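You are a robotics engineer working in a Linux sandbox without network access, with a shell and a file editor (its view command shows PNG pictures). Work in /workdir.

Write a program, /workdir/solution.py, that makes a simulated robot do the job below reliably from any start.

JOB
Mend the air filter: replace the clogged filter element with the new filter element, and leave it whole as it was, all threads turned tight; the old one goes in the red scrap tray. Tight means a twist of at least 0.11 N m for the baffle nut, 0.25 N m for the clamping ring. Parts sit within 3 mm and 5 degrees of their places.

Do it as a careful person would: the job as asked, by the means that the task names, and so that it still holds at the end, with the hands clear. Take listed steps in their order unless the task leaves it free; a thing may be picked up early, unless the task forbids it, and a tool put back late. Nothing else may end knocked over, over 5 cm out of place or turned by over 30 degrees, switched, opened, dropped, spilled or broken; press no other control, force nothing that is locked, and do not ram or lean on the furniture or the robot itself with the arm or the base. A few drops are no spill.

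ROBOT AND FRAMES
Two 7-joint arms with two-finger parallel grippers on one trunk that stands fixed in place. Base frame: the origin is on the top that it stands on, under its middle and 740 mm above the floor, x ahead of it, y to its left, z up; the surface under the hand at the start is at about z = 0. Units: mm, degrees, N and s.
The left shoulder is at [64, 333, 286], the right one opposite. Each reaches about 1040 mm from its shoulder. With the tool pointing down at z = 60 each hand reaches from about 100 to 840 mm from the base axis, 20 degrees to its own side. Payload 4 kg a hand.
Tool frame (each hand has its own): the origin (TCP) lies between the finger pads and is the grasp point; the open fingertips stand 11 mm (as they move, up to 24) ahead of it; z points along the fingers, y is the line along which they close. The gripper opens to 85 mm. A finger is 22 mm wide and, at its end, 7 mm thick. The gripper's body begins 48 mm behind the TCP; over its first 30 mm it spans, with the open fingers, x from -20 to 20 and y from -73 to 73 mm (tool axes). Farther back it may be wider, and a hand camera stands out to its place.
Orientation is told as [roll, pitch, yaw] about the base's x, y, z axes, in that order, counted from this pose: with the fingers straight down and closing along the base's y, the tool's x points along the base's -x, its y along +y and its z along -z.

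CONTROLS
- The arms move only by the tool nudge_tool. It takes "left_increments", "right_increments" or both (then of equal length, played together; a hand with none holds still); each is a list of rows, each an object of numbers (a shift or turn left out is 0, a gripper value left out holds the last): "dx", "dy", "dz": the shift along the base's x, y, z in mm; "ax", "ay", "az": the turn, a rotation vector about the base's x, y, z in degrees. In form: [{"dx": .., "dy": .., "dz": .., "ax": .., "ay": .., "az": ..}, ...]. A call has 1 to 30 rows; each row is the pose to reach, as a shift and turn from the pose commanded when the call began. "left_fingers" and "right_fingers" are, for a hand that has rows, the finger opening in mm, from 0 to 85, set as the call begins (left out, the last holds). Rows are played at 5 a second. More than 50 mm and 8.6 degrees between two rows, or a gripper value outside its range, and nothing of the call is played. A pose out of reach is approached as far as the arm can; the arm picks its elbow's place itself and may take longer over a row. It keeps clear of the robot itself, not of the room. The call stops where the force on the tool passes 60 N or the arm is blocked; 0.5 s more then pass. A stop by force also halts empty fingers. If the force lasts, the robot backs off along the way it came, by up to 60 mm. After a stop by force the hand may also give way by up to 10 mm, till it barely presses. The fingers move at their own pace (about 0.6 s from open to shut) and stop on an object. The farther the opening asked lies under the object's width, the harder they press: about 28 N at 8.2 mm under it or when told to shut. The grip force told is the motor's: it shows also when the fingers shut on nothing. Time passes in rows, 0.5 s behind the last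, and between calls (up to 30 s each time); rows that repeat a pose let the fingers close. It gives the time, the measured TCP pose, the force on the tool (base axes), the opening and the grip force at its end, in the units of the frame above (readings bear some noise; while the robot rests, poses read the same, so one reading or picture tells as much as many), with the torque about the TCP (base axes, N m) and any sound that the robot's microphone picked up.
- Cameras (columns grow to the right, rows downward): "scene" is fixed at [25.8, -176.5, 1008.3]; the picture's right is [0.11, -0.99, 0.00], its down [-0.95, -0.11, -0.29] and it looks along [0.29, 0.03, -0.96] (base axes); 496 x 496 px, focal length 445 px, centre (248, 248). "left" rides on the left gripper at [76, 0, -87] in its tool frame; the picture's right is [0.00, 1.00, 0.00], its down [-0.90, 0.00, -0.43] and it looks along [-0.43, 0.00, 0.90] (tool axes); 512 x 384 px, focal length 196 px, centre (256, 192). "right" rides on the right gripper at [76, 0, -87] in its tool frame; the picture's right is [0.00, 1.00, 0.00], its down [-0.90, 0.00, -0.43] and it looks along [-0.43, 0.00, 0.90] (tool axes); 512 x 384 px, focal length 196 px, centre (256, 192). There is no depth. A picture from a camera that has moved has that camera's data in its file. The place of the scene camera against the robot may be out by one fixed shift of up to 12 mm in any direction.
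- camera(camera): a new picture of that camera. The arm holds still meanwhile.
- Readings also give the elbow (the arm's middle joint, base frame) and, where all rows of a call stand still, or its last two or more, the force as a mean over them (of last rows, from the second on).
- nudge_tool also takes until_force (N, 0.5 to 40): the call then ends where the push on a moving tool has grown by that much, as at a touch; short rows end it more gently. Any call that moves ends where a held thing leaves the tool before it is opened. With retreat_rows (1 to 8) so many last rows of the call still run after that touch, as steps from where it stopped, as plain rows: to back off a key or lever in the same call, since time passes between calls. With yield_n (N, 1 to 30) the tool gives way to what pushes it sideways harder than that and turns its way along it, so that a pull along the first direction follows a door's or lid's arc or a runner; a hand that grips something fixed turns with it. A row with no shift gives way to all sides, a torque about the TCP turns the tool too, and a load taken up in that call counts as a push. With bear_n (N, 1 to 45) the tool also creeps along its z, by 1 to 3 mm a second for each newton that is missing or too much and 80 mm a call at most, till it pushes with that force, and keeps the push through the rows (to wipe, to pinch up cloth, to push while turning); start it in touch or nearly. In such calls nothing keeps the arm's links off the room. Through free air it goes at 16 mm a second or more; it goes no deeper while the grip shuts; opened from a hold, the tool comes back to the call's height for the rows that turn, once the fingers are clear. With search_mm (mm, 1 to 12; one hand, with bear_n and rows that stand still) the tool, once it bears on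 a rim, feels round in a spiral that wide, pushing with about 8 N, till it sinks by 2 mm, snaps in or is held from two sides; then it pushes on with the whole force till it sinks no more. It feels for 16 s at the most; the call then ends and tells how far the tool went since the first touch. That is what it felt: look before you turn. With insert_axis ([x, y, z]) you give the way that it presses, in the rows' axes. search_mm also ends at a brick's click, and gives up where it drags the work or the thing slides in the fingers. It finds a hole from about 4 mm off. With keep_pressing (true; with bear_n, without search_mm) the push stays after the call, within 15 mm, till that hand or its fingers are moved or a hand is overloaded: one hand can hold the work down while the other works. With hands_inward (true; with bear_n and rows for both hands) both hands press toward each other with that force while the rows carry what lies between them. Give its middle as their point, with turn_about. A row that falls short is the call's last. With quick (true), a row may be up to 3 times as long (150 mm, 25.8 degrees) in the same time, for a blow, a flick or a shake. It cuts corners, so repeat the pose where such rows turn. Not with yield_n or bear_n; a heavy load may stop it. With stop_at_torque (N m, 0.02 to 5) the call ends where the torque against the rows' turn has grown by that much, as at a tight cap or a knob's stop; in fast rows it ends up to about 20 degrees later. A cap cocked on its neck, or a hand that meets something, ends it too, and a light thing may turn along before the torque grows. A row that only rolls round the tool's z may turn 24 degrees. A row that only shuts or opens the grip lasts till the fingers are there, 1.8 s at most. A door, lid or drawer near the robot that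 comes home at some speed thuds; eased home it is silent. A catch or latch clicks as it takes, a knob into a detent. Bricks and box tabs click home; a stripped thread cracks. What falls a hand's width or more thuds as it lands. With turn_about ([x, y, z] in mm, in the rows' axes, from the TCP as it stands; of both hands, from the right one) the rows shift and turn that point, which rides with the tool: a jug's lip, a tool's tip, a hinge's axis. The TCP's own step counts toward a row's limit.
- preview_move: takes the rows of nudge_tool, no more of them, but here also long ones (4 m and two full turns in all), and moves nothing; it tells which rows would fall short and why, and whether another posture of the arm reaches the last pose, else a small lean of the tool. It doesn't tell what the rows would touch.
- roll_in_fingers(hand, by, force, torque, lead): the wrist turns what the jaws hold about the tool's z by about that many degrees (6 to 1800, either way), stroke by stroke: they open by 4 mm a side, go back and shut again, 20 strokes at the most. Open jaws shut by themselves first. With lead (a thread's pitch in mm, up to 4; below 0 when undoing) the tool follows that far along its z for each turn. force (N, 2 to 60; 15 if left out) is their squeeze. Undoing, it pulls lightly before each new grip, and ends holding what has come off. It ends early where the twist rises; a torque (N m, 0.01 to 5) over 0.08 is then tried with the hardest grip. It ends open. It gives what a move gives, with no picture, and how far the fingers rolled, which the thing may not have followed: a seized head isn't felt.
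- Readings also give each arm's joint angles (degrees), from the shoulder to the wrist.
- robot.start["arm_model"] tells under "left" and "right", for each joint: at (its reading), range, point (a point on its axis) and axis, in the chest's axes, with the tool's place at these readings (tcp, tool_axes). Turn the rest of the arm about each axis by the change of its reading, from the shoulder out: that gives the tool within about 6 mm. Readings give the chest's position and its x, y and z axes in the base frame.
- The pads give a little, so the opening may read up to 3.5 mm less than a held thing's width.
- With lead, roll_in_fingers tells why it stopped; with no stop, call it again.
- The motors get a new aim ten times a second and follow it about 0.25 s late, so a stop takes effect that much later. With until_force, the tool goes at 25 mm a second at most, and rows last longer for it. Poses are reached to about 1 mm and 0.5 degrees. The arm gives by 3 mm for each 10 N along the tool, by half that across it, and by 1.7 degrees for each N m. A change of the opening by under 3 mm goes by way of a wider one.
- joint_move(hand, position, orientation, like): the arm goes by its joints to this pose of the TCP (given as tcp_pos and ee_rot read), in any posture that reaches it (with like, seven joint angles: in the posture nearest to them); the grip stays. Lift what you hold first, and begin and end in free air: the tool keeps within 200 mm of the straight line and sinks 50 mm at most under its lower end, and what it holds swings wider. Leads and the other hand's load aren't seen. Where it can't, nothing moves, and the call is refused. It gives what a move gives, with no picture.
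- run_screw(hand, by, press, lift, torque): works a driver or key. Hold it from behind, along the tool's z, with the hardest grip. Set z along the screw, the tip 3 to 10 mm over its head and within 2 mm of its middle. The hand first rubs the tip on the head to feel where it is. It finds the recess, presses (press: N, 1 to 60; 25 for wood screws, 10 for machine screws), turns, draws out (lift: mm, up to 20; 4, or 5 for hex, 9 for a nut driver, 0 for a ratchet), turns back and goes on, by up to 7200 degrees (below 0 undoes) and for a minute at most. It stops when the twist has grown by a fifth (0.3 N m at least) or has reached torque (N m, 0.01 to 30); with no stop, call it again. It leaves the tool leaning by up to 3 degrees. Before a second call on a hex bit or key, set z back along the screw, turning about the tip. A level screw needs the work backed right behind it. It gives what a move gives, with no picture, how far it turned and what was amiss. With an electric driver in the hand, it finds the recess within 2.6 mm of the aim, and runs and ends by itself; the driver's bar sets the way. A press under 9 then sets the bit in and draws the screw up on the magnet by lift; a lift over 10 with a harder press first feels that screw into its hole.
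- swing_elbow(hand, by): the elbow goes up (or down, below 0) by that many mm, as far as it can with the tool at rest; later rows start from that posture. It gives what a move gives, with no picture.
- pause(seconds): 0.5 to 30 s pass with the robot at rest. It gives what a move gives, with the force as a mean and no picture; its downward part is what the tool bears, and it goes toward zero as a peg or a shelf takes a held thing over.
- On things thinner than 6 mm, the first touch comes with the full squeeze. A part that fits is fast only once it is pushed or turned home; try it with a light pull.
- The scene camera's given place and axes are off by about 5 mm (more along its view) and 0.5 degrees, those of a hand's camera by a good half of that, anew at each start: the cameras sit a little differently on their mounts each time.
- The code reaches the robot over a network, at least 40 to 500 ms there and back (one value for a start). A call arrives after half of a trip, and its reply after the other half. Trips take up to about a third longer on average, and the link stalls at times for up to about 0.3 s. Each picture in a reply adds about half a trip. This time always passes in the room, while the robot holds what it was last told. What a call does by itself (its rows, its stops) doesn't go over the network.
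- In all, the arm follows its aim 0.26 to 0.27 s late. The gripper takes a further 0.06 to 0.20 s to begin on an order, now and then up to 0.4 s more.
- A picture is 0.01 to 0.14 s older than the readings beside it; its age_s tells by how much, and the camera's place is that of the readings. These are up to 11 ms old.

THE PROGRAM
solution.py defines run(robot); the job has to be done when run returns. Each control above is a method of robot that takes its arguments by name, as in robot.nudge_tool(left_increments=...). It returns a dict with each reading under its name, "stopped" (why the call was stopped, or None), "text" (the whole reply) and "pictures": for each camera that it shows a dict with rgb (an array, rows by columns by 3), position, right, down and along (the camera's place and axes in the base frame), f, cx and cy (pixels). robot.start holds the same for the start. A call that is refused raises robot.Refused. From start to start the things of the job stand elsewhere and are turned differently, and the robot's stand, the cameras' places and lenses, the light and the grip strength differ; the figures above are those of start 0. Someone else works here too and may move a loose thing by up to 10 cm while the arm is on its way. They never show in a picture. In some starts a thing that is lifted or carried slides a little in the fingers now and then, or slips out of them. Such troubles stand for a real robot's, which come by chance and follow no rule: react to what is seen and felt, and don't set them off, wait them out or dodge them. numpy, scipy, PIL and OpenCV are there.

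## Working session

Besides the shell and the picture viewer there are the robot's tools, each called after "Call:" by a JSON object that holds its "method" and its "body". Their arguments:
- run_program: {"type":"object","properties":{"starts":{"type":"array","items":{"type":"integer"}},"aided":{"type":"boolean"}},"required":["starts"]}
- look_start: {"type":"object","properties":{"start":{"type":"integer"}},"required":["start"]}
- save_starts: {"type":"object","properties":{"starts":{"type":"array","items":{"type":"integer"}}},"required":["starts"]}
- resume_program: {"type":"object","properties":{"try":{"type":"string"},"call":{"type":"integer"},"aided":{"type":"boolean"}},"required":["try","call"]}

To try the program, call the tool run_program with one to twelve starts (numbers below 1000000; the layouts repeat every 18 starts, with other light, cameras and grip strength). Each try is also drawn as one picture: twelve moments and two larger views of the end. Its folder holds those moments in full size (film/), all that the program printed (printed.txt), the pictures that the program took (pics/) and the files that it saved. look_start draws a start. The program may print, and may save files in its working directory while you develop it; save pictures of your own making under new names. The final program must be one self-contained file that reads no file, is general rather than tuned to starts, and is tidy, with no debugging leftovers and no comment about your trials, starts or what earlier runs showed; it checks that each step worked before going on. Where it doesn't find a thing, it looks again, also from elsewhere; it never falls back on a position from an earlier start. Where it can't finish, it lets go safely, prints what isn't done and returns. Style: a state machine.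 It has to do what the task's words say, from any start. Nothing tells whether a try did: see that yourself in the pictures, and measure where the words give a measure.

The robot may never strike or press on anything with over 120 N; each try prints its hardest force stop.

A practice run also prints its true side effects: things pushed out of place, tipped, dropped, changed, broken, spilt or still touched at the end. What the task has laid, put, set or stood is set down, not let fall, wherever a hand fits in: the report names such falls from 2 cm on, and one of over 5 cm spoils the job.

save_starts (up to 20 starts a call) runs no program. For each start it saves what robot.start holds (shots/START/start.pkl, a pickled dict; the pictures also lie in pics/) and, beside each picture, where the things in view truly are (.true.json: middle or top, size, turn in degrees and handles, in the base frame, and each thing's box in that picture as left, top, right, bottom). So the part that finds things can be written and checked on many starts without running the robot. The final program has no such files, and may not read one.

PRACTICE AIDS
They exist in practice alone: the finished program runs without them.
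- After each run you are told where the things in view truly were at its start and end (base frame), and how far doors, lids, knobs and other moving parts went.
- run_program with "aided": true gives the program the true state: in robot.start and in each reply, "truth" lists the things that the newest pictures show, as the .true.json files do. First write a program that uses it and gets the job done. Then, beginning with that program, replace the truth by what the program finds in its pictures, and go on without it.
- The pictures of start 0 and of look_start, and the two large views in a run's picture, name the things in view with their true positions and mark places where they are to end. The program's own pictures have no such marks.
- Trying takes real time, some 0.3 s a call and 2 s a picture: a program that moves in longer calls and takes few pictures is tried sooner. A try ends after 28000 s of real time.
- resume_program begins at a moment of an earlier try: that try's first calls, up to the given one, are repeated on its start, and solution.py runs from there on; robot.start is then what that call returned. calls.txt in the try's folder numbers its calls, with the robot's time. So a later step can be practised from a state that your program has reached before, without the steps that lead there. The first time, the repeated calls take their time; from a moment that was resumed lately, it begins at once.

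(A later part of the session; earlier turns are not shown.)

```bash
cd /workdir; cat src/a_head* src/b_parts* src/f_bench*
```

```text
"""Replaces the element of an air filter.

The left arm undoes the clamping ring, sets bowl, guard and ring aside together,
undoes the baffle nut, lays the clogged element in the scrap tray, and builds the
filter up again round the new element. Units: mm, degrees, N and N m.
"""
import math
from contextlib import suppress
from dataclasses import dataclass, replace
from itertools import islice, product

import cv2
import numpy as np
from scipy import ndimage
from scipy.optimize import least_squares
from scipy.spatial.transform import Rotation

UP = np.array([0.0, 0.0, 1.0])


class Trouble(Exception):
    """A step did not work."""


class NoWay(Trouble):
    """The arm cannot get to any of the poses offered."""


# ---------------------------------------------------------------- geometry

def heading(angle):
    return np.array([math.cos(math.radians(angle)), math.sin(math.radians(angle)), 0.0])


def bearing(vector):
    return math.degrees(math.atan2(vector[1], vector[0]))


def wrap(angle):
    return (angle + 180.0) % 360.0 - 180.0


def flat(point):
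    return np.array([point[0], point[1], 0.0])


def apart(first, second):
    return math.hypot(first[0] - second[0], first[1] - second[1])


def turned(vector):
    return Rotation.from_rotvec(vector, degrees=True).as_matrix()


def drum(radius, low, high):
    """Points on both rims of an upright cylinder."""
    angles = np.linspace(0.0, 2.0 * np.pi, 36, endpoint=False)
    return np.array([[radius * math.cos(a), radius * math.sin(a), z] for z in (low, high) for a in angles])


def block(half_x, half_y, low, high):
    return np.array([[sx * half_x, sy * half_y, z] for z in (low, high) for sx in (-1, 1) for sy in (-1, 1)], float)


def placed(bodies, position, yaw=0.0):
    rotation = turned(UP * yaw)
    return [body @ rotation.T + position for body in bodies]


# ---------------------------------------------------------------- the parts

@dataclass(frozen=True, eq=False)
class Shape:
    """How a thing looks in one way of resting: convex bodies about the point under its middle."""
    bodies: list
    material: str
    patches: tuple          # flat patches to search for, each with its material
    period: float = 0.0     # the turn after which it looks the same; 0 if it is round
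    holes: tuple = ()
    fill: float = 0.75      # how much of it shows the material
    badge: str = ""         # a material that its last body has to show
    pad: float = 0.0        # how far from its foot the middle of the pads takes it
    width: float = 0.0      # what the fingers read on it there
    spare: float = 3.0      # and how much more they may read
    lean: float = 0.0       # of its axis from upright, toward its own x
    foot: tuple = (0.0, 0.0, 0.0)

    def yaws(self):
        return np.arange(0.0, self.period, 15.0) if self.period else [0.0]

    def radius(self):
        return float(np.linalg.norm(np.vstack(self.bodies)[:, :2], axis=1).max())

    def tipped(self, lean, period, spare=9.0):
        """The same thing fallen over."""
        rotation, points = turned([0.0, lean, 0.0]), np.vstack(self.bodies)
        middle = rotation @ UP * points[:, 2].max() / 2.0
        foot = -np.array([middle[0], 0.0, (points @ rotation.T)[:, 2].min()])
        bodies = [body @ rotation.T + foot for body in self.bodies]
        patch = np.vstack(bodies) * [1.0, 1.0, 0.0] + UP * (foot + middle)[2]
        return replace(self, bodies=bodies, patches=((patch, self.material),), period=period,
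                       holes=() if period else self.holes, spare=spare, lean=lean, foot=tuple(foot))


STACK_BODIES = [drum(30.0, 0.0, 19.0), drum(22.5, 19.0, 64.0), np.r_[drum(20.0, 64.0, 74.0), drum(13.0, 74.0, 86.0)],
                drum(4.7, 87.0, 100.0)]
HEAD_BODIES = [block(40.0, 60.0, 0.0, 9.0), block(31.0, 31.0, 6.0, 56.0), block(11.0, 41.0, 20.0, 44.0),
               drum(26.0, 56.0, 70.0), drum(3.0, 70.0, 110.0)]
STACK_SEAT, ELEMENT_SEAT, NUT_SEAT = 60.0, 64.0, 96.0

TRAY_WALLS = [block(2.0, 45.0, 0.0, 25.0) + [side * 53.0, 0.0, 0.0] for side in (-1, 1)] + \
             [block(55.0, 2.0, 0.0, 25.0) + [0.0, side * 43.0, 0.0] for side in (-1, 1)]
TRAY_FLOOR, PLATE_TOP = 4.0, 6.0

PLATE_FACE = block(40.0, 60.0, PLATE_TOP, PLATE_TOP)
PLATE = Shape([PLATE_FACE], "grey", ((PLATE_FACE, "grey"),), 180.0)
TRAY = Shape([block(54.0, 44.0, 0.0, 25.0)], "red", ((block(55.0, 45.0, 18.0, 18.0), "red"),), 180.0)
STACK = Shape(STACK_BODIES, "foreign", ((drum(5.5, 94.0, 94.0), "bronze"),), pad=75.0, width=39.8)
NIPPLE = Shape(STACK_BODIES[3:], "bronze", STACK.patches)
NUT = Shape([drum(15.5, 0.0, 4.0), drum(11.4, 4.0, 20.0)], "grey", ((drum(14.5, 8.0, 8.0), "grey"),),
            holes=(drum(3.2, 20.0, 20.0),), pad=18.5, width=22.6)
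NEW_ELEMENT = Shape([drum(13.0, 0.0, 32.0)], "bronze",
                    ((drum(13.0, 32.0, 32.0), "bronze"), (drum(14.0, 16.0, 16.0), "brown")),
                    holes=(drum(8.0, 32.0, 32.0),), fill=0.35, pad=23.0, width=25.6)
OLD_ELEMENT = Shape([drum(13.0, 0.0, 32.0)], "sooty", ((drum(14.0, 16.0, 16.0), "sooty"),), pad=23.0, width=25.6)


def lying_stack(slid, lean):
    """The bowl on its side, with the ring slid along it. It is then taken by its drain nipple."""
    bodies = [drum(20.5, 0.0, 12.0), drum(22.5, 12.0, 64.0), drum(30.0, slid, slid + 19.0)] + STACK_BODIES[2:]
    return replace(STACK, bodies=bodies, material="plain", badge="bronze", pad=101.0, width=9.4).tipped(lean, 360.0)


FALLEN = {STACK: (lying_stack(10.0, 99.0), lying_stack(27.0, 103.0), lying_stack(42.0, 90.0)),
          NUT: (replace(NUT, width=30.5).tipped(180.0, 0.0), NUT.tipped(104.0, 360.0)),
          NEW_ELEMENT: (NEW_ELEMENT.tipped(90.0, 180.0, 1.8),),
          OLD_ELEMENT: (OLD_ELEMENT.tipped(90.0, 180.0, 1.8),)}


@dataclass
class Sighting:
    shape: Shape
    at: np.ndarray
    yaw: float = 0.0
    score: float = 0.0

    def bodies(self):
        return placed(self.shape.bodies, self.at, self.yaw)

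    def axis(self):
        return turned(UP * self.yaw) @ turned([0.0, self.shape.lean, 0.0]) @ UP

    def foot(self):
        return self.at + turned(UP * self.yaw) @ self.shape.foot

    def endwise(self, yaw):
        """Whether it lies so that a hand with this turn closes on its two ends."""
        return bool(self.shape.period) and abs(heading(yaw) @ self.axis()) < 0.5


@dataclass(eq=False)
class Part:
    """A part that gets handled. Its place is "filter", "bench", "tray", "hand", "astray" or "gone"."""
    name: str
    shape: Shape
    seat: float         # height of its foot when it is on the filter
    opening: float      # how far the fingers open to pass over it
    lift: float         # how far it has to rise from its seat to be off the filter
    place: str = "filter"
    seen: Sighting = None
    spin: float = 0.0   # how far the hand has turned it about the vertical, all told

    def shapes(self):
        """The ways in which it may be resting."""
        return (self.shape,) + FALLEN[self.shape] if self.place == "astray" else (self.seen.shape,)

    def height(self):
        return float(np.vstack(self.shape.bodies)[:, 2].max())


# ---------------------------------------------------------------- room to move

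CELL = 5.0
GRID = (120, 130, 52)
PAD_AHEAD, PAD_HALF = 12.0, 11.0


class Bench:
    """How high the strange things on the bench may be: what was never seen as bare wood counts as solid."""

    def __init__(self, plate, views, known):
        self.corner = plate.at - [280.0, 280.0, 0.0]
        cells = np.moveaxis(np.indices(GRID, np.float32), 0, -1) * CELL + self.corner.astype(np.float32)
        votes = np.zeros(GRID, np.uint8)
        for view in views:
            bare = (view.material("bare") > 0.5) | view.mask(known + plate.bodies(), grow=3)
            bare &= ~view.mask(tower(plate.at, plate.yaw), grow=3) & (view.clear > 0)
            votes += view.sample(bare.astype(np.float32), view.project(cells)) > 0.9
        free = votes >= 2
        self.clutter = np.where(free.any(axis=2), free.argmax(axis=2), GRID[2]) * CELL
        self.clutter[self._footprint(placed([block(55.0, 75.0, 0.0, 0.0)], plate.at, plate.yaw)[0])] = 0.0

    def _footprint(self, body):
        image = np.zeros(GRID[:2], np.uint8)
        corners = ((body - self.corner)[:, 1::-1] / CELL * 16).astype(np.int32)
        cv2.fillConvexPoly(image, cv2.convexHull(corners), 1, shift=4)
        return image > 0

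    def heights(self, bodies):
        heights = self.clutter.copy()
        for body in bodies:
            under = self._footprint(body)
            heights[under] = np.maximum(heights[under], body[:, 2].max())
        return heights

    def cluttered(self, thing):
        return (self.clutter[self._footprint(np.vstack(thing.bodies()))] > 0.0).mean() > 0.5


class Space:
    """The distance from any point to the nearest obstacle."""

    def __init__(self, bench, bodies):
        self.corner = bench.corner
        self.heights = bench.heights(bodies)
        self.distance = ndimage.distance_transform_edt(np.arange(GRID[2]) * CELL >= self.heights[..., None]) * CELL

    def gaps(self, balls):
        """The free room round each ball, given as rows of x, y, z and radius."""
        where = (balls[:, :3] - self.corner).T / CELL
        return ndimage.map_coordinates(self.distance, where, order=1, mode="nearest") - CELL / 2.0 - balls[:, 3]

    def crowding(self, balls):
        """A cost that grows as the balls come near things or down to the bench's top."""
        gaps = np.minimum(self.gaps(balls), 8.0 * (balls[:, 2] - balls[:, 3]))
        return float((np.maximum(0.0, 16.0 - gaps) ** 2).sum() / 16.0)

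    def pinched(self, pose, opening):
        """Whether an obstacle stands between the open pads."""
        line = np.linspace([0.0, -opening / 2.0, PAD_AHEAD], [0.0, opening / 2.0, PAD_AHEAD], 21)
        return self.gaps(np.c_[line @ pose.axes().T + pose.at, np.zeros(len(line))]).min() < 0.0


def hand_balls(pose, opening):
    """Fingers, knuckles, wrist and camera as balls."""
    half = opening / 2.0
    balls = [[80.0, 0.0, -97.0, 30.0], [0.0, 0.0, -105.0, 42.0], [0.0, 0.0, -150.0, 44.0],
             [0.0, 0.0, -210.0, 48.0], [0.0, 0.0, -270.0, 48.0]]
    for side in (-1.0, 1.0):
        balls += [[0.0, side * (half + 15.0), -26.0, 14.0], [0.0, side * (half / 2.0 + 32.0), -56.0, 22.0]]
        balls += [[x, side * (half + 3.5), z, 5.0] for x in (-6.0, 6.0) for z in (18.0, 0.0)]
    balls = np.array(balls)
    return np.c_[balls[:, :3] @ pose.axes().T + pose.at, balls[:, 3]]


def overhang(lean):
    """How far a pad's corner stands out from its middle when the pad leans."""
    return PAD_HALF * (abs(math.cos(math.radians(lean))) + abs(math.sin(math.radians(lean))))


def gripping(seen, yaw, tilt=0.0):
    """The pose in which the pads take a part that rests as seen."""
    _, closing, along = Pose(seen.at, yaw, tilt).axes().T
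    across = math.degrees(math.acos(np.clip(-along @ seen.axis(), -1.0, 1.0)))
    pads = seen.foot() + seen.axis() * (seen.shape.pad - PAD_HALF + overhang(across))
    pads -= closing * (closing @ (pads - seen.at))
    pads[2] = max(pads[2], seen.at[2] + overhang(tilt) + 2.0)
    return Pose(pads - PAD_AHEAD * along, yaw, tilt)


class Hold:
    """A part as it lies in the fingers, in the tool's frame."""

    def __init__(self, part, pose, width):
        self.part, self.yaw, self.tilt, self.width = part, pose.yaw, pose.tilt, width
        ends = [part.seen.foot() + share * part.height() * part.seen.axis() for share in (0.5, 0.0, 1.0)]
        points = (np.vstack([ends] + [body[::6] for body in part.seen.bodies()]) - pose.at) @ pose.axes()
        self.points = points - [0.0, points[0, 1], 0.0]

    def over(self, spot, yaw, tilt):
        """The pose in which the part, or else the fingertips, just come down on a spot."""
        axes = Pose(spot, yaw, tilt).axes()
        points = self.points @ axes.T
        lowest = min(points[:, 2].min(), PAD_AHEAD * axes[2, 2] - overhang(tilt))
        return Pose(spot - flat(points[0]) - UP * lowest, yaw, tilt)

    def balls(self, pose):
        """The hand and the part, with room for the part to slide down."""
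        points = self.points @ pose.axes().T + pose.at - 5.0 * UP
        return np.r_[hand_balls(pose, self.width), np.c_[points, np.zeros(len(points))]]
```

```bash
cd /workdir; cat src/g_work*
```

```text
# ---------------------------------------------------------------- looking, carrying and setting down

WRIST_BEHIND, ARM_REACH, YAW_RANGE = 309.5, 727.0, 150.0
TILTS = (0.0, 8.0, -8.0, 16.0, -16.0, 24.0, -24.0, 32.0, -32.0)
TURNING_TILTS = (-36.0, -28.0, -20.0, 0.0, 46.0, 54.0, 62.0)
VIEWPOINTS = ((0.0, 0.0), (55.0, 0.0), (110.0, 0.0), (110.0, 24.0), (165.0, 24.0))    # how far back, and the lean
HOVER = 46.0
SURE = 0.55
TOO_CROWDED = 250.0


def tilt_for(part, pose, lean):
    """The lean of the hand that gives a fallen part, taken in this pose, the lean asked for."""
    forward = abs(wrap(pose.yaw - part.seen.yaw)) > 90.0 if part.seen.shape.period else pose.tilt <= 0.0
    return pose.tilt + (1.0 if forward else -1.0) * (part.seen.shape.lean - lean)


def righting_tilts(part, pose):
    """Leans of the hand that bring a fallen part, taken in this pose, to its next way of resting, the best first."""
    if part.seen.endwise(pose.yaw):
        return []
    goal = max(shape.lean for shape in (part.shape,) + FALLEN[part.shape] if shape.lean < part.seen.shape.lean - 30.0)
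    tilts = [tilt_for(part, pose, goal + short) for short in (0.0, 11.0, 22.0)]
    return [tilt for tilt in tilts if TURNING_TILTS[0] - 1.0 <= tilt <= TURNING_TILTS[-1] + 1.0]


class Worker:
    """The left hand and what it knows of the bench."""

    def __init__(self, robot):
        self.robot = robot
        self.hand, self.other = Hand(robot, "left"), Hand(robot, "right")
        self.mount = np.zeros(6)
        self.plate = self.tray = self.bench = None
        self.held = self.awkward = None
        self.tried = []
        self.stack = Part("bowl with its guard and ring", STACK, STACK_SEAT, 62.0, 70.0)
        self.nut = Part("baffle nut", NUT, NUT_SEAT, 42.0, 30.0)
        self.old = Part("clogged element", OLD_ELEMENT, ELEMENT_SEAT, 44.0, 62.0)
        self.new = Part("new element", NEW_ELEMENT, ELEMENT_SEAT, 44.0, 62.0, place="bench")
        self.parts = (self.stack, self.nut, self.old, self.new)

    # -- what is where

    def seat(self, part):
        return self.plate.at + UP * part.seat

    def put(self, part, place, foot=None):
        part.place = place
        if foot is not None:
            part.seen = Sighting(part.shape, np.array(foot))

    def things(self, without=()):
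        """The bodies of the filter and of the parts that stand about. A stray part may be on the filter too."""
        bodies = placed(HEAD_BODIES, self.plate.at, self.plate.yaw)
        for part in self.parts:
            if part not in without and part.place != "hand" and part.seen:
                bodies += part.seen.bodies()
                if part.place == "astray":
                    bodies += placed(part.shape.bodies, self.seat(part))
        return bodies

    def space(self, without=()):
        bodies = self.things(without) + placed([drum(68.0, 0.0, 400.0)], flat(self.other.shoulder))
        if self.tray:
            bodies += placed(TRAY_WALLS, self.tray.at, self.tray.yaw)
        return Space(self.bench, bodies)

    # -- choosing poses and ways

    def facing(self, point):
        """The yaw at which the wrist is in the middle of its range, for work at this point."""
        return bearing(self.hand.shoulder - point)

    def beside(self, point):
        """The point, moved off the other arm's shoulder until a hand has room to turn over it."""
        away = flat(point - self.other.shoulder)
        return point + away * max(0.0, 195.0 / np.linalg.norm(away) - 1.0)

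    def yaws(self, point):
        return self.facing(point) + np.arange(-YAW_RANGE, YAW_RANGE + 1.0, 15.0)

    def in_reach(self, pose):
        return np.linalg.norm(pose.at - WRIST_BEHIND * pose.axes()[:, 2] - self.hand.shoulder) < ARM_REACH

    def balls(self, pose):
        return self.held.balls(pose) if self.held else hand_balls(pose, self.hand.opening)

    def ways(self, start, goal, space):
        """Ways up, across and down to goal, as lists of poses with their cost, the best first."""
        middle = self.beside(self.plate.at + 100.0 * heading(self.facing(self.plate.at) - 30.0))
        found = []
        for height in np.arange(min(start.at[2], goal.at[2]), max(260.0, start.at[2] + 1.0), 15.0):
            ends = [pose.level(max(height, pose.at[2])) for pose in (start, goal)]
            for index, pose in enumerate((start, goal)):
                while not self.in_reach(ends[index]) and ends[index].at[2] > pose.at[2] + 5.0:
                    ends[index] = ends[index].raised(-5.0)
            hub = [replace(pose, at=middle + UP * height) for pose in (start, goal)]
            for extra, corners in ((0.0, ends), (25.0, [ends[0], *hub, ends[1]])):
                line = [pose for pair in zip(corners, corners[1:]) for pose in between(*pair, 15.0, 12.0)]
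                if all(self.in_reach(pose) for pose in line[:-1]):
                    cost = 4.0 * max(space.crowding(self.balls(pose)) for pose in line) + extra + 0.05 * height
                    found.append((cost, corners + [goal]))
        return [way for _, way in sorted(found, key=lambda entry: entry[0])]

    def way_to(self, goal, space, then=()):
        """The best way to goal that the arm can follow, and from there through the poses in then."""
        ways = self.ways(self.hand.aim, goal, space)
        direct, roundabout = ([way for way in ways if len(way) == size][:1] for size in (3, 5))
        for way in sorted(direct + roundabout, key=lambda way: [id(other) for other in ways].index(id(way))):
            if self.hand.can_follow(way + list(then)):
                return way
        return None

    def follow(self, way):
        corners = [self.hand.aim] + way
        step = 30.0 if self.held else 45.0
        self.hand.play([pose for pair in zip(corners, corners[1:]) for pose in between(*pair, step)] + [way[-1]])
        self.check_held()

    def travel(self, goal):
        way = self.way_to(goal, self.space())
        if way is None:
            raise NoWay("the arm finds no clear way")
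        self.follow(way)

    def rise_for(self, part, foot):
        return part.lift if apart(foot, self.plate.at) < 5.0 else HOVER

    def ranked(self, poses, part, space, rise):
        """Those of the poses at a part that are in reach, with their cost, the best first."""
        found = []
        for pose in poses:
            if self.in_reach(pose) and self.in_reach(pose.raised(rise)):
                cost = sum(space.crowding(hand_balls(pose.raised(up), part.opening)) for up in (0.0, rise))
                cost += 60.0 * sum(np.linalg.norm(pose.numbers() - old.numbers()) < 8.0 for old in self.tried)
                found.append((cost + 0.015 * abs(pose.yaw - self.hand.aim.yaw), pose))
        return sorted((entry for entry in found if entry[0] < TOO_CROWDED), key=lambda entry: entry[0])

    def takes(self, part, tilt, space):
        """Poses for taking a part with this lean of the hand; one that lies is taken square to its axis."""
        seen, yaws = part.seen, self.yaws(part.seen.at)
        if seen.shape.period:
            square = wrap(seen.yaw) + np.arange(-360.0, 361.0, seen.shape.period / 2.0)
            yaws = [yaw for yaw in square if yaws[0] - 8.0 < yaw < yaws[-1] + 8.0]
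        found = self.ranked([gripping(seen, yaw, tilt) for yaw in yaws], part, space, self.rise_for(part, seen.at))
        found = [(cost + 150.0 * space.pinched(pose, part.opening), pose) for cost, pose in found]
        return sorted(found, key=lambda entry: entry[0])

    def puts(self, hold, targets, tilt, space, yaws=None):
        """Poses for leaving a held part, each with its cost and its target, the best first."""
        found = []
        for rank, target in enumerate(targets):
            poses = [hold.over(target, yaw, tilt) for yaw in (self.yaws(target) if yaws is None else yaws)]
            found += [(cost + 4.0 * rank, pose, target) for cost, pose in
                      self.ranked(poses, hold.part, space, self.rise_for(hold.part, target))[:4]]
        return sorted(found, key=lambda entry: entry[0])

    def grasps(self, part, targets, tilts=TILTS):
        """Poses for taking a part that also let it be put at one of the targets, the best first."""
        space, found = self.space(without=(part,)), []
        for tilt in tilts:
            takes = self.takes(part, tilt, space)[:4]
            puts = takes and self.puts(Hold(part, takes[0][1], part.seen.shape.width), targets, tilt, space)
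            if puts:
                found += [(cost + puts[0][0] + 0.6 * abs(tilt), pose) for cost, pose in takes]
        return [pose for _, pose in sorted(found, key=lambda entry: entry[0])]

    def restoring_yaw(self, part, grip):
        """The yaw at which a part, taken in this pose, comes on the filter turned as it was."""
        facing = self.facing(self.plate.at)
        return facing + wrap(grip.yaw - part.spin - facing)

    def restoring_grasps(self, part):
        """Poses for taking a part that also let it be put on the filter turned as it was, the best first."""
        space, seat, found = self.space(without=(part,)), self.seat(part), []
        for tilt in TILTS:
            for cost, pose in self.takes(part, tilt, space):
                hold, yaw = Hold(part, pose, part.seen.shape.width), self.restoring_yaw(part, pose)
                if abs(yaw - self.facing(seat)) < YAW_RANGE + 5.0:
                    found += [(cost + more + 0.6 * abs(tilt), pose)
                              for more, _, _ in self.puts(hold, [seat], tilt, space, [yaw])]
        return [pose for _, pose in sorted(found, key=lambda entry: entry[0])]

    def turning_grasps(self, part, space):
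        """Poses for taking a fallen part, with their cost. Those from which the hand can right it come first."""
        found = []
        for tilt in TURNING_TILTS:
            for cost, pose in self.takes(part, tilt, space)[:4]:
                choices = len(righting_tilts(part, pose))
                if choices or tilt == 0.0:
                    found.append((cost + (90.0, 30.0, 10.0, 0.0)[choices] + 0.2 * abs(tilt), pose))
        return sorted(found, key=lambda entry: entry[0])

    def handy_lies(self, part):
        """Ways to lay the held, fallen part in which the hand can then take it for righting, the best first."""
        space, found = self.space(), []
        for spot, turn in product(self.free_spots(part), np.linspace(-78.0, 78.0, 7)):
            lie = Sighting(part.seen.shape, spot, self.facing(spot) + turn)
            found += [(cost, pose, lie) for cost, pose in self.turning_grasps(replace(part, seen=lie), space)[:1]
                      if pose.tilt]
        for _, pose, lie in sorted(found, key=lambda entry: entry[0])[:12]:
            if self.way_to(pose.raised(HOVER), space, then=[pose.raised(-4.0)]):
                yield lie

    def free_spots(self, part):
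        """Bare places on the bench near the filter with room for the hand, the best first."""
        space = self.space(without=(part,))
        ticks = np.arange(-230.0, 231.0, 10.0)
        spots = np.array([self.plate.at + [x, y, 0.0] for x in ticks for y in ticks])
        room = space.gaps(np.c_[spots, np.full(len(spots), part.seen.shape.radius())])
        merit = np.minimum(room, 60.0) - 0.12 * np.linalg.norm(spots - self.plate.at, axis=1)
        found = []
        for index in np.argsort(-merit):
            spot = spots[index]
            if room[index] > 10.0 and all(apart(spot, other) > 35.0 for _, other in found):
                poses = [gripping(Sighting(part.shape, spot), yaw) for yaw in self.yaws(spot)]
                found += [(cost - merit[index], spot) for cost, _ in self.ranked(poses, part, space, 130.0)[:1]]
            if len(found) == 8:
                break
        if not found:
            raise Trouble(f"there is no room to set the {part.name} down")
        return [spot for _, spot in sorted(found, key=lambda entry: entry[0])]

    # -- looking

    def look(self):
        picture = self.robot.camera(camera="left")["pictures"]["left"]
        return View(picture, 0.0 if self.held else float(self.hand.read("width")), self.mount)

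    def views_of(self, point):
        """Pictures of a point's surroundings, each from another side."""
        space, used = self.space(), []
        for _ in range(5):
            found = []
            for yaw, (back, tilt), height in product(self.yaws(point)[::2], VIEWPOINTS, (150.0, 205.0)):
                pose = Pose(flat(point) + back * heading(yaw) + UP * height, yaw, tilt)
                if self.in_reach(pose):
                    eye = pose.at + pose.axes() @ [76.0, 0.0, -87.0]
                    sight = np.linspace(point + UP * 20.0, eye, 12)[3:]
                    cost = 4.0 * space.crowding(self.balls(pose)) + space.crowding(np.c_[sight, np.full(9, 8.0)])
                    cost += 0.02 * (np.linalg.norm(pose.at - self.hand.aim.at) + abs(yaw - self.hand.aim.yaw))
                    cost += 0.05 * abs(back - 55.0) + 0.4 * tilt + sum(max(0.0, 70.0 - abs(yaw - old)) for old in used)
                    found.append((cost, pose))
            for _, pose in sorted(found, key=lambda entry: entry[0])[:12]:
                way = self.way_to(pose, space)
                if way:
                    self.follow(way)
                    used.append(pose.yaw)
                    yield self.look()
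                    break

    def level_at(self, point):
        """The height of what lies under a point: the tray's floor, the filter's plate, or the bench."""
        for thing, half, level in ((self.tray, [52.0, 42.0], TRAY_FLOOR), (self.plate, [40.0, 60.0], PLATE_TOP)):
            if np.all(np.abs((point - thing.at) @ turned(UP * thing.yaw))[:2] < half):
                return level
        return 0.0

    def spot(self, view, part, near, span):
        """The part, if this picture shows it resting near a place, and not on the filter."""
        others, near = self.things(without=(part,)), flat(near) + UP * self.level_at(near)
        if part.place == "astray":
            others += placed(part.shape.bodies, self.seat(part))
        fits = [fit(view, replace(part.seen, at=near), others)] + search(view, part.shapes(), near, span, others)
        for found in sorted(fits, key=lambda found: 0.05 * bool(found.shape.lean) - found.score)[:6]:
            level = self.level_at(found.at)
            if found.score > SURE and level != found.at[2]:
                found = fit(view, replace(found, at=flat(found.at) + UP * level), others)
            if found.score > SURE and not self.bench.cluttered(found):
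                if found.shape.period == 180.0:
                    found.yaw = self.facing(found.at) + wrap(2.0 * (found.yaw - self.facing(found.at))) / 2.0
                return found
        return None

    def still_there(self, view, part):
        """Where to grip a part that a close look shows in its known place, else None."""
        if part.seen.shape.lean:
            found = fit(view, part.seen, self.things(without=(part,)))
            return part.seen if found.score > SURE / 2.0 and apart(found.at, part.seen.at) < 6.0 else None
        found = self.spot(view, part, part.seen.at, 25.0)
        return found if found and apart(found.at, part.seen.at) < 5.0 else None

    def sight(self, part, near, looks):
        """Looks for a part round a place, from one side after another until it is seen."""
        for view in islice(self.views_of(near), looks):
            found = self.spot(view, part, near, 130.0) or self.spot(view, part, self.plate.at, 260.0)
            if found:
                part.seen = found
                return True
        return False

    def locate(self, part):
        if not self.sight(part, part.seen.at, 4):
            self.put(part, "astray")
            raise Trouble(f"the {part.name} is not to be seen")

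    def spot_tray(self, view):
        """The tray, if this picture shows it in its known place or moved from there."""
        others = self.things()
        fits = [fit(view, self.tray, others)] + search(view, [TRAY], self.tray.at, 150.0, others, count=2)
        found = max(fits, key=lambda found: found.score)
        return found if found.score > SURE else None

    def locate_tray(self):
        for view in self.views_of(self.tray.at):
            found = self.spot_tray(view)
            if found:
                self.tray = found
                return
        raise Trouble("the scrap tray is not to be seen")

    def in_tray(self, part):
        """Whether a part's place is within the tray, as a new look shows the tray."""
        self.locate_tray()
        return self.level_at(part.seen.at) == TRAY_FLOOR

    # -- taking and leaving

    def slipped(self):
        return self.hand.read("width") < min(self.held.width, self.held.part.seen.shape.width) - 5.0

    def check_held(self):
        if self.held and self.slipped():
            raise Trouble(f"the {self.held.part.name} slipped out of the fingers")

    def go_over(self, part, poses):
        """Brings the open hand over a part, and gives the first of the poses that the arm can take."""
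        self.hand.fingers(part.opening, rest=1)
        space, rise = self.space(), self.rise_for(part, part.seen.at)
        for pose in poses[:14]:
            way = self.way_to(pose.raised(HOVER), space, then=[pose.raised(-3.0), pose.raised(rise)])
            if way:
                self.tried.append(pose)
                self.follow(way)
                return pose
        raise NoWay(f"the hand cannot get at the {part.name}")

    def close_on(self, part, pose):
        """Goes down round a part and grips it. A fallen one is gripped higher if the plate is under a fingertip."""
        shape = part.seen.shape
        self.hand.settle()
        if self.hand.go(pose, step=5.0, rest=1, until_force=6.0):
            if not shape.lean or self.hand.read("tcp_pos")[2] - pose.at[2] > PLATE_TOP + 1.0:
                raise Trouble(f"the fingers met something on their way down to the {part.name}")
            self.hand.go(self.hand.aim.raised(2.0), rest=1)
        self.hand.settle()
        width = part.height() if part.seen.endwise(pose.yaw) else shape.width
        if not width - 3.0 < self.hand.fingers(max(0.0, shape.width - 12.0)) < width + shape.spare:
            raise Trouble(f"the fingers did not close on the {part.name}")

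    def take_from_bench(self, part, choose):
        """Picks a part up in one of the poses that choose gives. A last look shows whether it has been moved."""
        for _ in range(5):
            self.locate(part)
            self.awkward = part
            pose = self.go_over(part, choose())
            self.awkward = None
            view = self.look()
            found = self.still_there(view, part)
            if found:
                part.seen = found
                pose = gripping(found, pose.yaw, pose.tilt)
                self.hand.go(pose.raised(HOVER), rest=1)
                self.close_on(part, pose)
                if not self.lift(part, HOVER):
                    raise Trouble(f"the {part.name} does not come away from the bench")
                if part is self.stack and found.shape.lean:
                    self.level_bowl(pose)
                return pose
            part.seen = self.spot(view, part, part.seen.at, 130.0) or part.seen
        self.put(part, "astray")
        raise Trouble(f"the {part.name} does not stay where it is seen")

    def level_bowl(self, grip):
        """Brings the nipple end of a bowl that hangs on its side above its foot, lest the ring slide off."""
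        level = replace(self.hand.aim.raised(20.0), tilt=tilt_for(self.stack, grip, 84.0))
        if self.space().gaps(self.held.balls(level)).min() > 0.0 and self.hand.can_follow([level]):
            self.follow([level])
            self.held.tilt = level.tilt

    def take_from_filter(self, part, targets, tilts=TILTS):
        """Lifts a part off the filter. False if it holds fast."""
        self.close_on(part, self.go_over(part, self.grasps(part, targets, tilts)))
        return self.lift(part, part.lift)

    def is_fast(self, pull=5.0):
        """Whether what the fingers grip holds against a light pull upward."""
        start, height = self.hand.aim, self.hand.read("tcp_pos")[2]
        stopped = self.hand.go(start.raised(pull), step=1.0, rest=2, until_force=6.0)
        fast = stopped or self.hand.read("tcp_pos")[2] - height < pull / 2.0
        self.hand.go(start.raised(0.0 if fast else 1.5), step=3.0)
        return fast

    def lift(self, part, rise):
        """Raises a gripped part, gently at first. False if it holds fast."""
        start, before = self.hand.aim, part.place
        self.held = Hold(part, replace(start, at=self.hand.read("tcp_pos")), float(self.hand.read("width")))
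        self.put(part, "hand")
        if self.hand.go(start.raised(10.0), step=2.0, until_force=9.0):
            self.held = None
            self.put(part, before)
            self.hand.go(start, step=3.0)
            return False
        self.tried = []
        self.hand.go(start.raised(rise), step=10.0, rest=1)
        self.check_held()
        return True

    def bring_over(self, targets, yaws=None, tilts=None):
        """Carries the held part to above the first target that suits, and gives the pose for leaving it there."""
        part, space = self.held.part, self.space()
        for tilt in [self.held.tilt] if tilts is None else tilts:
            for _, pose, target in self.puts(self.held, targets, tilt, space, yaws)[:14]:
                way = self.way_to(pose.raised(self.rise_for(part, target)), space, then=[pose.raised(-4.0)])
                if way:
                    self.follow(way)
                    return pose, target
        raise NoWay(f"the arm finds no way to carry the {part.name}")

    def lower(self, pose, early=14.0):
        """Lowers the held part until it bears, and tells how far over the pose that was."""
        self.hand.settle()
        if not self.hand.go(pose.raised(early), step=5.0, until_force=4.0):
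            if not self.hand.go(pose.raised(-8.0), step=1.5, until_force=3.0):
                raise Trouble(f"nothing bears the {self.held.part.name}")
        self.check_held()
        return float(self.hand.read("tcp_pos")[2] - pose.at[2])

    def seat_held(self, pose, early):
        """Lowers the held part on to the filter, feeling its way past each rim on which it bears too soon."""
        proud, before = self.lower(pose, early), math.inf
        while 2.5 < proud < before - 2.0:
            self.hand.feel(3.0, 6.0)
            self.check_held()
            proud, before = self.hand.read("tcp_pos")[2] - pose.at[2], proud
        if proud > early - 3.0 or apart(self.hand.aim.at, pose.at) > 6.0:
            raise Trouble(f"the {self.held.part.name} does not go down to its seat")

    def note_left(self, place, foot):
        """Notes where the held part has left the hand, and how far it was turned on its way."""
        self.held.part.spin += self.hand.aim.yaw - self.held.yaw
        self.put(self.held.part, place, foot)
        self.held = None

    def let_go(self, place, foot):
        part = self.held.part
        self.note_left(place, foot)
        self.hand.fingers(part.opening)
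        self.hand.go(self.hand.aim.raised(HOVER), step=10.0, rest=2)

    def set_down(self, spots=None, yaws=None, tilts=None):
        """Leaves the held part on a bare place of the bench. How it came to rest is yet to be seen."""
        part = self.held.part
        spots = spots or self.free_spots(part)
        while spots:
            pose, spot = self.bring_over(spots, yaws, tilts)
            if self.lower(pose) < 13.0:
                self.let_go("astray", spot)
                return
            self.hand.go(pose.raised(HOVER + 25.0), step=10.0)
            spots = [other for other in spots if apart(other, spot) > 50.0]
        raise Trouble(f"there is no room to set the {part.name} down")

    def park(self):
        """Sets the held part down, and sees that it stands where it was left."""
        part = self.held.part
        upright = part.seen.shape is part.shape
        self.set_down()
        found = upright and fit(self.look(), part.seen, self.things(without=(part,)))
        if found and found.score > SURE and apart(found.at, part.seen.at) < 8.0:
            self.put(part, "bench", found.at)
```

```bash
cd /workdir; cat src/h_job* src/z_run*
```

```text
# ---------------------------------------------------------------- the job

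RING_TILT, RING_HEIGHT, RING_WIDTH, RING_PITCH = 62.0, 78.0, 59.0, 2.0
RING_STROKE = (-63.0, 2.0)
NUT_STROKES, NUT_PITCH = ((15.0, 155.0), (25.0, 135.0), (40.0, 120.0)), 1.0
THREAD_LENGTH = 6.5
RING_TWIST, NUT_TWIST = 0.25, 0.11
TWIST_AIM, TWIST_LEAST = 1.8, 1.25      # times the twist that counts as tight
SIDE_POSTURE = (50.0, -8.0, 122.0, 41.0, -60.0, 5.0)
RESTING_POSTURE = (-72.0, 11.0, 10.0, 71.0, -2.0, 97.0, -143.0)
ATTEMPTS, MOST_STEPS = 5, 70

# Where the survey looks from: toward the shoulder and to its right from the filter, the height, and the turn.
SURVEY = ((130.0, 70.0, 330.0, -83.0), (110.0, 40.0, 300.0, 0.0), (30.0, 0.0, 205.0, 0.0), (20.0, 0.0, 205.0, 77.0),
          (20.0, 0.0, 205.0, 152.0), (130.0, 10.0, 300.0, 110.0), (150.0, 170.0, 330.0, 75.0))
FURTHER_SURVEY = ((60.0, 80.0, 215.0, 30.0), (60.0, 60.0, 215.0, -60.0), (70.0, 0.0, 215.0, -130.0),
                  (110.0, -60.0, 215.0, -30.0), (110.0, -60.0, 215.0, 50.0))


class Job(Worker):
    """The state machine. Each state does one step and checks it; the next follows from where the parts then are."""

    def __init__(self, robot):
        super().__init__(robot)
        self.failures = []
        self.upright_posture = self.stroke = None
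        self.at_side = self.twisted = False
        self.ring_rise = self.nut_rise = 0.0
        self.ring_free = self.ring_tight = self.nut_tight = False

    def run(self):
        state = self.next_state()
        for _ in range(MOST_STEPS):
            if state is None:
                break
            try:
                state()
                state = self.next_state()
            except (Trouble, self.robot.Refused, ValueError) as trouble:
                print(f"{state.__name__}: {trouble}")
                self.failures.append(state.__name__)
                self.twisted |= isinstance(trouble, NoWay) and self.upright_posture is not None
                state = self.recover if self.failures.count(state.__name__) < ATTEMPTS else None
        self.finish()

    def next_state(self):
        if self.bench is None:
            return self.survey
        if self.stray():
            return self.retrieve
        if self.twisted:
            return self.untwist
        if self.awkward:
            return self.move_awkward
        if self.fallen():
            return self.stand_up
        if self.old.place not in ("tray", "gone"):
            if self.stack.place == "filter":
                return self.remove_stack if self.ring_free else self.undo_ring
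            return self.remove_nut if self.nut.place == "filter" else self.scrap_old
        if self.new.place != "filter":
            return self.fit_new
        if not self.nut_tight:
            return self.tighten_nut if self.nut.place == "filter" else self.start_nut
        if not self.ring_tight:
            return self.tighten_ring if self.stack.place == "filter" else self.fit_stack
        return None

    def stray(self):
        return next((part for part in self.parts if part.place == "astray"), None)

    def fallen(self):
        return next((part for part in (self.stack, self.nut, self.new)
                     if part.place == "bench" and part.seen.shape.lean), None)

    def finish(self):
        """Leaves the hand empty and clear, and tells what isn't done."""
        left = [words for done, words in ((self.old.place == "tray", "the clogged element is not in the scrap tray"),
                                          (self.new.place == "filter", "the new element is not in the filter"),
                                          (self.nut_tight, "the baffle nut has not been tightened on it"),
                                          (self.ring_tight, "the clamping ring has not been tightened again"))
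                if not done]
        if left or self.at_side:
            for step in (self.recover, self.put_down_here, self.withdraw):
                try:
                    step()
                except (Trouble, self.robot.Refused, ValueError) as trouble:
                    print(f"{step.__name__}: {trouble}")
        print("Not done: " + "; ".join(left) + "." if left else "The filter is mended.")

    def put_down_here(self):
        if self.held:
            self.hand.go(self.hand.aim.level(10.0), step=5.0, until_force=4.0)
            self.let_go("astray", flat(self.hand.aim.at))

    def withdraw(self):
        if self.bench and not self.at_side and not self.held:
            self.travel(self.over_filter())

    # -- survey

    def survey(self):
        """Finds the filter, the tray and the new element, and learns where the bench is bare."""
        self.swing_other_arm_aside()
        rough = self.sight_filter()
        views = list(self.views_round(rough, SURVEY))
        plate = find_filter(views, rough.at, 60.0)
        if plate is None or len(views) < 4:
            raise Trouble("the filter is not to be seen from close by")
        self.plate, self.mount = calibrate(views, plate)
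        for part in (self.stack, self.nut, self.old):
            self.put(part, "filter", self.seat(part))
        self.tray = self.new.seen = None
        self.find_loose_things(views)
        further = self.views_round(self.plate, FURTHER_SURVEY)
        while not (self.tray and self.new.seen):
            views.append(next(further, None))
            if views[-1] is None:
                raise Trouble(f"the {'new element' if self.tray else 'scrap tray'} is not to be seen")
            self.find_loose_things(views[-1:])
        self.bench = Bench(self.plate, views, self.tray.bodies() + self.new.seen.bodies())

    def swing_other_arm_aside(self):
        """Takes the right hand and its elbow out of the left arm's way."""
        aside = Pose(self.other.shoulder + [70.0, -390.0, 145.0], -45.0)
        self.other.go(aside)
        with suppress(Trouble):
            self.other.jump(aside, RESTING_POSTURE)

    def sight_filter(self):
        """The filter's rough place, from the fixed camera or else from the hand's as it goes along the bench."""
        middle, span, plate = np.array([350.0, 0.0, 0.0]), 600.0, None
        if len(self.failures) % 2 == 0:
            plate = find_filter([View(self.robot.camera(camera="scene")["pictures"]["scene"])], middle, span)
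        for y, yaw in product((-120.0, 60.0, 240.0), (90.0, 0.0)):
            pose = Pose(np.array([300.0, y, 350.0]), yaw)
            if plate is None and self.hand.can_follow([pose]):
                self.hand.go(pose, rest=1)
                plate = find_filter([self.look()], middle, span)
        if plate is None:
            raise Trouble("the filter is not to be seen")
        return plate

    def views_round(self, plate, viewpoints):
        facing = self.facing(plate.at)
        for near, aside, height, turn in viewpoints:
            point = self.beside(plate.at + near * heading(facing) + aside * heading(facing - 90.0))
            pose = Pose(point + UP * height, facing + turn)
            if self.hand.can_follow([pose]):
                self.hand.go(pose, rest=2, fingers=85.0)
                yield self.look()

    def find_loose_things(self, views):
        def best(shape):
            found = [found for view in views for found in search(view, [shape], self.plate.at, 260.0, self.things())]
            return max((one for one in found if one.score > SURE), key=lambda one: one.score, default=None)

        self.tray, self.new.seen = self.tray or best(TRAY), self.new.seen or best(NEW_ELEMENT)

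    # -- either thread

    def wring(self, pose_at, start, end, tight):
        """Turns a gripped, seated part on in small steps, reading the twist. True if it is then tight."""
        readings, most = [], 0.0
        for turn in np.arange(start - 2.0, end, -2.0):
            self.hand.go(pose_at(turn))
            readings.append(self.hand.twist(self.plate.at))
            most = max(most, sum(readings[-4:]) / 4.0)
            if most > TWIST_AIM * tight:
                break
        print(f"Turned with {most:.2f} N m; {tight} N m is tight.")
        return most > TWIST_LEAST * tight

    # -- the clamping ring, which the hand takes from the side

    def at_ring(self, turn, back=5.0, up=0.0):
        yaw = self.facing(self.plate.at) + turn
        return Pose(self.plate.at + back * heading(yaw) + UP * (RING_HEIGHT + self.ring_rise + up), yaw, RING_TILT)

    def over_filter(self):
        facing = self.facing(self.plate.at)
        return Pose(self.beside(self.plate.at + 60.0 * heading(facing)) + UP * 230.0, facing - 15.0)

    def reach_for_ring(self):
        self.travel(self.over_filter())
        self.hand.fingers(85.0, rest=1)
        if self.upright_posture is None:
            self.upright_posture = self.hand.read("joint angles")
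        entry = self.at_ring(-23.0, 90.0, 125.0)
        wrist = entry.at - WRIST_BEHIND * entry.axes()[:, 2]
        self.at_side = True
        self.hand.jump(entry, (-bearing(wrist - self.hand.shoulder),) + SIDE_POSTURE)
        self.hand.go(self.at_ring(-23.0, 70.0, 32.0), step=30.0, rest=1)
        self.hand.settle(1.0)
        if self.hand.go(self.at_ring(-23.0), step=5.0, rest=1, until_force=8.0):
            raise Trouble("the fingers met something on their way to the ring")
        self.hand.settle(1.0)

    def leave_ring(self):
        if self.hand.aim.at[2] < RING_HEIGHT + 80.0:
            self.hand.fingers(80.0)
            if apart(self.hand.aim.at, self.plate.at) < 20.0:
                self.swing_round_ring(-23.0)
            self.hand.go(self.at_ring(-23.0, 70.0, 32.0), step=20.0, fingers=85.0)
            self.hand.go(self.at_ring(-23.0, 90.0, 150.0))
        self.hand.jump(self.over_filter(), self.upright_posture)
        self.at_side = False

    def swing_round_ring(self, turn, step=8.0, up=0.0, wait=0, **options):
        start = self.hand.aim.yaw - self.facing(self.plate.at)
        turns = np.linspace(start, turn, max(1, math.ceil(abs(turn - start) / step)) + 1)[1:]
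        return self.hand.play([self.hand.aim] * wait + [self.at_ring(value, up=up) for value in turns], **options)

    def grip_ring(self, turn):
        self.swing_round_ring(turn, step=8.3, wait=3, fingers=75.0)
        if abs(self.hand.fingers(RING_WIDTH - 10.0, rest=1) - RING_WIDTH) > 3.5:
            raise Trouble("the fingers did not close on the ring")

    def unscrew_ring(self):
        low, high = RING_STROKE
        for _ in range(26):
            self.grip_ring(low)
            self.ring_rise = min(THREAD_LENGTH, self.ring_rise + RING_PITCH * (high - low) / 360.0)
            self.swing_round_ring(high)
            if self.ring_rise > THREAD_LENGTH - 1.2 and not self.is_fast():
                return
        raise Trouble("the ring does not come off its thread")

    def undo_ring(self):
        self.reach_for_ring()
        self.unscrew_ring()
        self.ring_free = True
        self.leave_ring()

    def tighten_ring(self):
        self.reach_for_ring()
        low, high = RING_STROKE
        for _ in range(30):
            self.grip_ring(high)
            start, step = self.hand.aim.yaw, 8.0 if self.ring_rise > 1.9 else 5.0
            stiff = self.swing_round_ring(low, step, up=-0.75, stop_at_torque=0.25)
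            gained = start - self.hand.aim.yaw
            self.ring_rise = max(0.0, self.ring_rise - RING_PITCH * gained / 360.0)
            if stiff and self.ring_rise < 2.2:
                self.grip_ring(high)
                self.ring_tight = self.wring(self.at_ring, high, low, RING_TWIST)
                if self.ring_tight:
                    self.leave_ring()
                    return
            elif stiff and gained < 20.0:
                self.unscrew_ring()
                self.put(self.stack, "astray")
                raise Trouble("the ring went on askew")
        raise Trouble("the ring does not come tight")

    # -- the baffle nut, which the hand takes from above

    def at_nut(self, turn, up=0.0):
        seen = Sighting(NUT, self.seat(self.nut) + UP * (self.nut_rise + up))
        return gripping(seen, self.facing(self.plate.at) + turn)

    def nut_stroke(self):
        """The longest stroke on the nut for which the arm has room."""
        for low, high in NUT_STROKES:
            if self.way_to(self.at_nut(low, HOVER), self.space(), then=[self.at_nut(low), self.at_nut(high)]):
                return low, high
        raise NoWay("the hand has no room to turn the baffle nut")

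    def reach_for_nut(self, turn):
        self.hand.fingers(self.nut.opening, rest=1)
        self.travel(self.at_nut(turn, HOVER))
        self.close_on(self.nut, self.at_nut(turn))

    def grip_nut(self, turn):
        start = replace(self.at_nut(turn), yaw=self.hand.aim.yaw)
        self.hand.play([start] * 3 + between(start, self.at_nut(turn), turn=23.5), fingers=36.0)
        if abs(self.hand.fingers(NUT.width - 12.0, rest=1) - NUT.width) > 3.0:
            raise Trouble("the fingers did not close on the baffle nut")

    def unscrew_nut(self):
        """Turns the gripped nut off its thread and lifts it."""
        low, high = self.stroke
        for _ in range(int(3200.0 / (high - low))):
            self.nut_rise = min(THREAD_LENGTH, self.nut_rise + NUT_PITCH * (high - low) / 360.0)
            self.hand.go(self.at_nut(high), turn=8.5 if self.nut_rise < 0.5 else 20.0, rest=1)
            self.put(self.nut, "filter", self.seat(self.nut) + UP * self.nut_rise)
            if self.nut_rise > THREAD_LENGTH - 1.2 and self.lift(self.nut, self.nut.lift - self.nut_rise):
                return
            self.grip_nut(low)
        raise Trouble("the baffle nut does not come off its thread")

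    def remove_nut(self):
        self.stroke = self.stroke or self.nut_stroke()
        self.reach_for_nut(self.stroke[0])
        self.unscrew_nut()
        self.park()

    def start_nut(self):
        low, high = self.stroke
        seat = self.seat(self.nut)
        self.take_from_bench(self.nut, lambda: self.grasps(self.nut, [seat], tilts=(0.0,)))
        pose, _ = self.bring_over([seat], yaws=[self.facing(self.plate.at) + high])
        self.seat_held(pose.raised(self.nut_rise), early=16.0)
        start = self.hand.aim
        self.hand.go(replace(start.raised(-1.2), yaw=start.yaw - (high - low)), turn=10.0, rest=1)
        if not self.is_fast():
            raise Trouble("the baffle nut does not take the thread")
        self.nut_rise -= NUT_PITCH * (high - low) / 360.0
        self.held = None
        self.put(self.nut, "filter", seat)

    def tighten_nut(self):
        low, high = self.stroke
        if np.linalg.norm(self.hand.aim.at - self.at_nut(high).at) > 10.0:
            self.reach_for_nut(high)
        for _ in range(int(3200.0 / (high - low))):
            self.grip_nut(high)
            start, turn = self.hand.aim.yaw, 20.0 if self.nut_rise > 1.4 else 10.0
            stiff = self.hand.go(self.at_nut(low, -0.75), turn=turn, stop_at_torque=0.1)
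            gained = start - self.hand.aim.yaw
            self.nut_rise = max(0.0, self.nut_rise - NUT_PITCH * gained / 360.0)
            if (stiff and self.nut_rise < 2.0) or self.nut_rise == 0.0:
                self.grip_nut(high)
                self.nut_tight = self.wring(self.at_nut, high, high - 70.0, NUT_TWIST)
                if self.nut_tight:
                    self.hand.fingers(self.nut.opening)
                    self.hand.go(self.hand.aim.raised(HOVER), step=15.0)
                    return
            elif stiff and gained < 30.0:
                self.grip_nut(low)
                self.unscrew_nut()
                raise Trouble("the baffle nut went on askew")
        raise Trouble("the baffle nut does not come tight")

    # -- the parts that are only lifted and set down

    def remove_stack(self):
        if not self.take_from_filter(self.stack, self.free_spots(self.stack)[:3]):
            self.ring_free = False
            raise Trouble("the ring still holds the bowl")
        self.park()

    def tray_spots(self):
        towards = heading(self.facing(self.tray.at))
        return [self.tray.at + UP * TRAY_FLOOR + shift * towards for shift in (0.0, 12.0)]

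    def bring_over_tray(self):
        """Carries the held part over the tray, following the tray if a look shows that it has been moved."""
        for _ in range(4):
            known, target = self.tray, self.bring_over(self.tray_spots())
            found = self.spot_tray(self.look())
            if found and apart(found.at, known.at) < 7.0:
                return target
            self.locate_tray()
            if apart(self.tray.at, known.at) < 7.0:
                return self.bring_over(self.tray_spots())
        raise Trouble("the scrap tray does not stay where it is seen")

    def scrap_old(self):
        self.locate_tray()
        if self.old.place == "bench":
            self.take_from_bench(self.old, lambda: self.grasps(self.old, self.tray_spots()))
        elif not self.take_from_filter(self.old, self.tray_spots()):
            raise Trouble("the clogged element does not come away")
        pose, spot = self.bring_over_tray()
        if self.lower(pose) > 13.0:
            raise Trouble("the clogged element does not reach the tray's floor")
        self.let_go("astray", spot)
        if not self.in_tray(self.old):
            raise Trouble("the clogged element stands beside the tray")
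        self.put(self.old, "tray")

    def leave_on_filter(self, pose, early, landmark):
        """Seats the held part, and sees that its landmark then stands on the filter's axis."""
        part = self.held.part
        self.seat_held(pose, early)
        self.let_go("filter", self.seat(part))
        found = fit(self.look(), Sighting(landmark, self.seat(part)))
        if found.score > SURE and apart(found.at, self.plate.at) > 3.5:
            self.put(part, "astray")
            raise Trouble(f"the {part.name} stands beside its seat")

    def fit_new(self):
        seats = [self.seat(self.new)]
        self.take_from_bench(self.new, lambda: self.grasps(self.new, seats))
        pose, _ = self.bring_over(seats)
        self.leave_on_filter(pose, 14.0, NEW_ELEMENT)

    def fit_stack(self):
        """Puts the bowl back, with the guard's windows facing as they did if the arm can do that."""
        stack, seats = self.stack, [self.seat(self.stack)]
        grip = self.take_from_bench(stack, lambda: self.restoring_grasps(stack) or self.grasps(stack, seats))
        try:
            pose, _ = self.bring_over(seats, yaws=[self.restoring_yaw(stack, grip)])
        except NoWay:
            pose, _ = self.bring_over(seats)
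        self.leave_on_filter(pose.raised(1.4), 20.0, NIPPLE)

    # -- when a step has gone wrong

    def recover(self):
        """Leaves the hand empty and free to move; a part that is still in it is set down."""
        if self.at_side:
            self.leave_ring()
            return
        if self.held:
            part = self.held.part
            self.hand.fingers(self.hand.opening)
            if not self.slipped() and not self.is_fast():
                self.park()
                return
            if self.slipped():
                self.note_left("astray", flat(self.hand.aim.at))
            else:
                self.note_left("filter", self.seat(part))
        self.hand.fingers(float(np.clip(self.hand.read("width") + 20.0, 44.0, 85.0)))
        if self.in_reach(self.hand.aim.raised(20.0)):
            self.hand.go(self.hand.aim.raised(20.0), step=10.0)

    def retrieve(self):
        """Looks for a stray part where it left the hand and then all round. If it is nowhere, it is on the filter."""
        part, facing = self.stray(), self.facing(self.plate.at)
        if part is self.old and self.failures.count("retrieve") >= 2:
            part.place, part.seen = "gone", None
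            return
        ring = [self.plate.at + 170.0 * heading(facing + turn) for turn in range(0, 360, 60)]
        for near, looks in [(part.seen.at, 3)] + [(point, 1) for point in ring]:
            if self.sight(part, near, looks):
                self.put(part, "tray" if part is self.old and self.in_tray(part) else "bench")
                return
        self.put(part, "astray", self.seat(part) + UP * (self.nut_rise if part is self.nut else 0.0))
        if not self.take_from_filter(part, self.free_spots(part)[:3]):
            self.put(part, "filter")
            raise Trouble(f"the {part.name} holds fast on the filter")
        self.park()

    def untwist(self):
        """Brings the arm back to the posture in which it works from above."""
        self.twisted = False
        with suppress(NoWay):
            self.travel(self.over_filter())
        if np.abs(self.hand.read("joint angles") - self.upright_posture).max() > 25.0:
            self.hand.go(self.hand.aim.level(max(self.hand.aim.at[2], 200.0)))
            self.hand.jump(self.over_filter(), self.upright_posture)

    def move_awkward(self):
        """Takes a part that the hand could not get at for its step in any other way, and parks it."""
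        part, self.awkward = self.awkward, None
        self.take_from_bench(part, lambda: self.grasps(part, self.free_spots(part)[:3]))
        self.park()

    def stand_up(self):
        """Turns a fallen part about the fingers' closing line, or else lays it so that the next grip can."""
        def choose():
            turning = self.turning_grasps(part, self.space(without=(part,)))
            return [pose for _, pose in turning] + self.grasps(part, self.free_spots(part)[:3])

        part, self.twisted = self.fallen(), True
        grip = self.take_from_bench(part, choose)
        with suppress(NoWay):
            self.set_down(tilts=righting_tilts(part, grip))
            return
        for lie in self.handy_lies(part):
            facing = self.facing(lie.at)
            yaw = facing + wrap(grip.yaw + lie.yaw - part.seen.yaw - facing)
            with suppress(NoWay):
                self.set_down([lie.at], [yaw], tilts=[self.held.tilt, grip.tilt])
                return
        raise Trouble(f"there is no room to stand the {part.name} up")


def run(robot):
    Job(robot).run()
```

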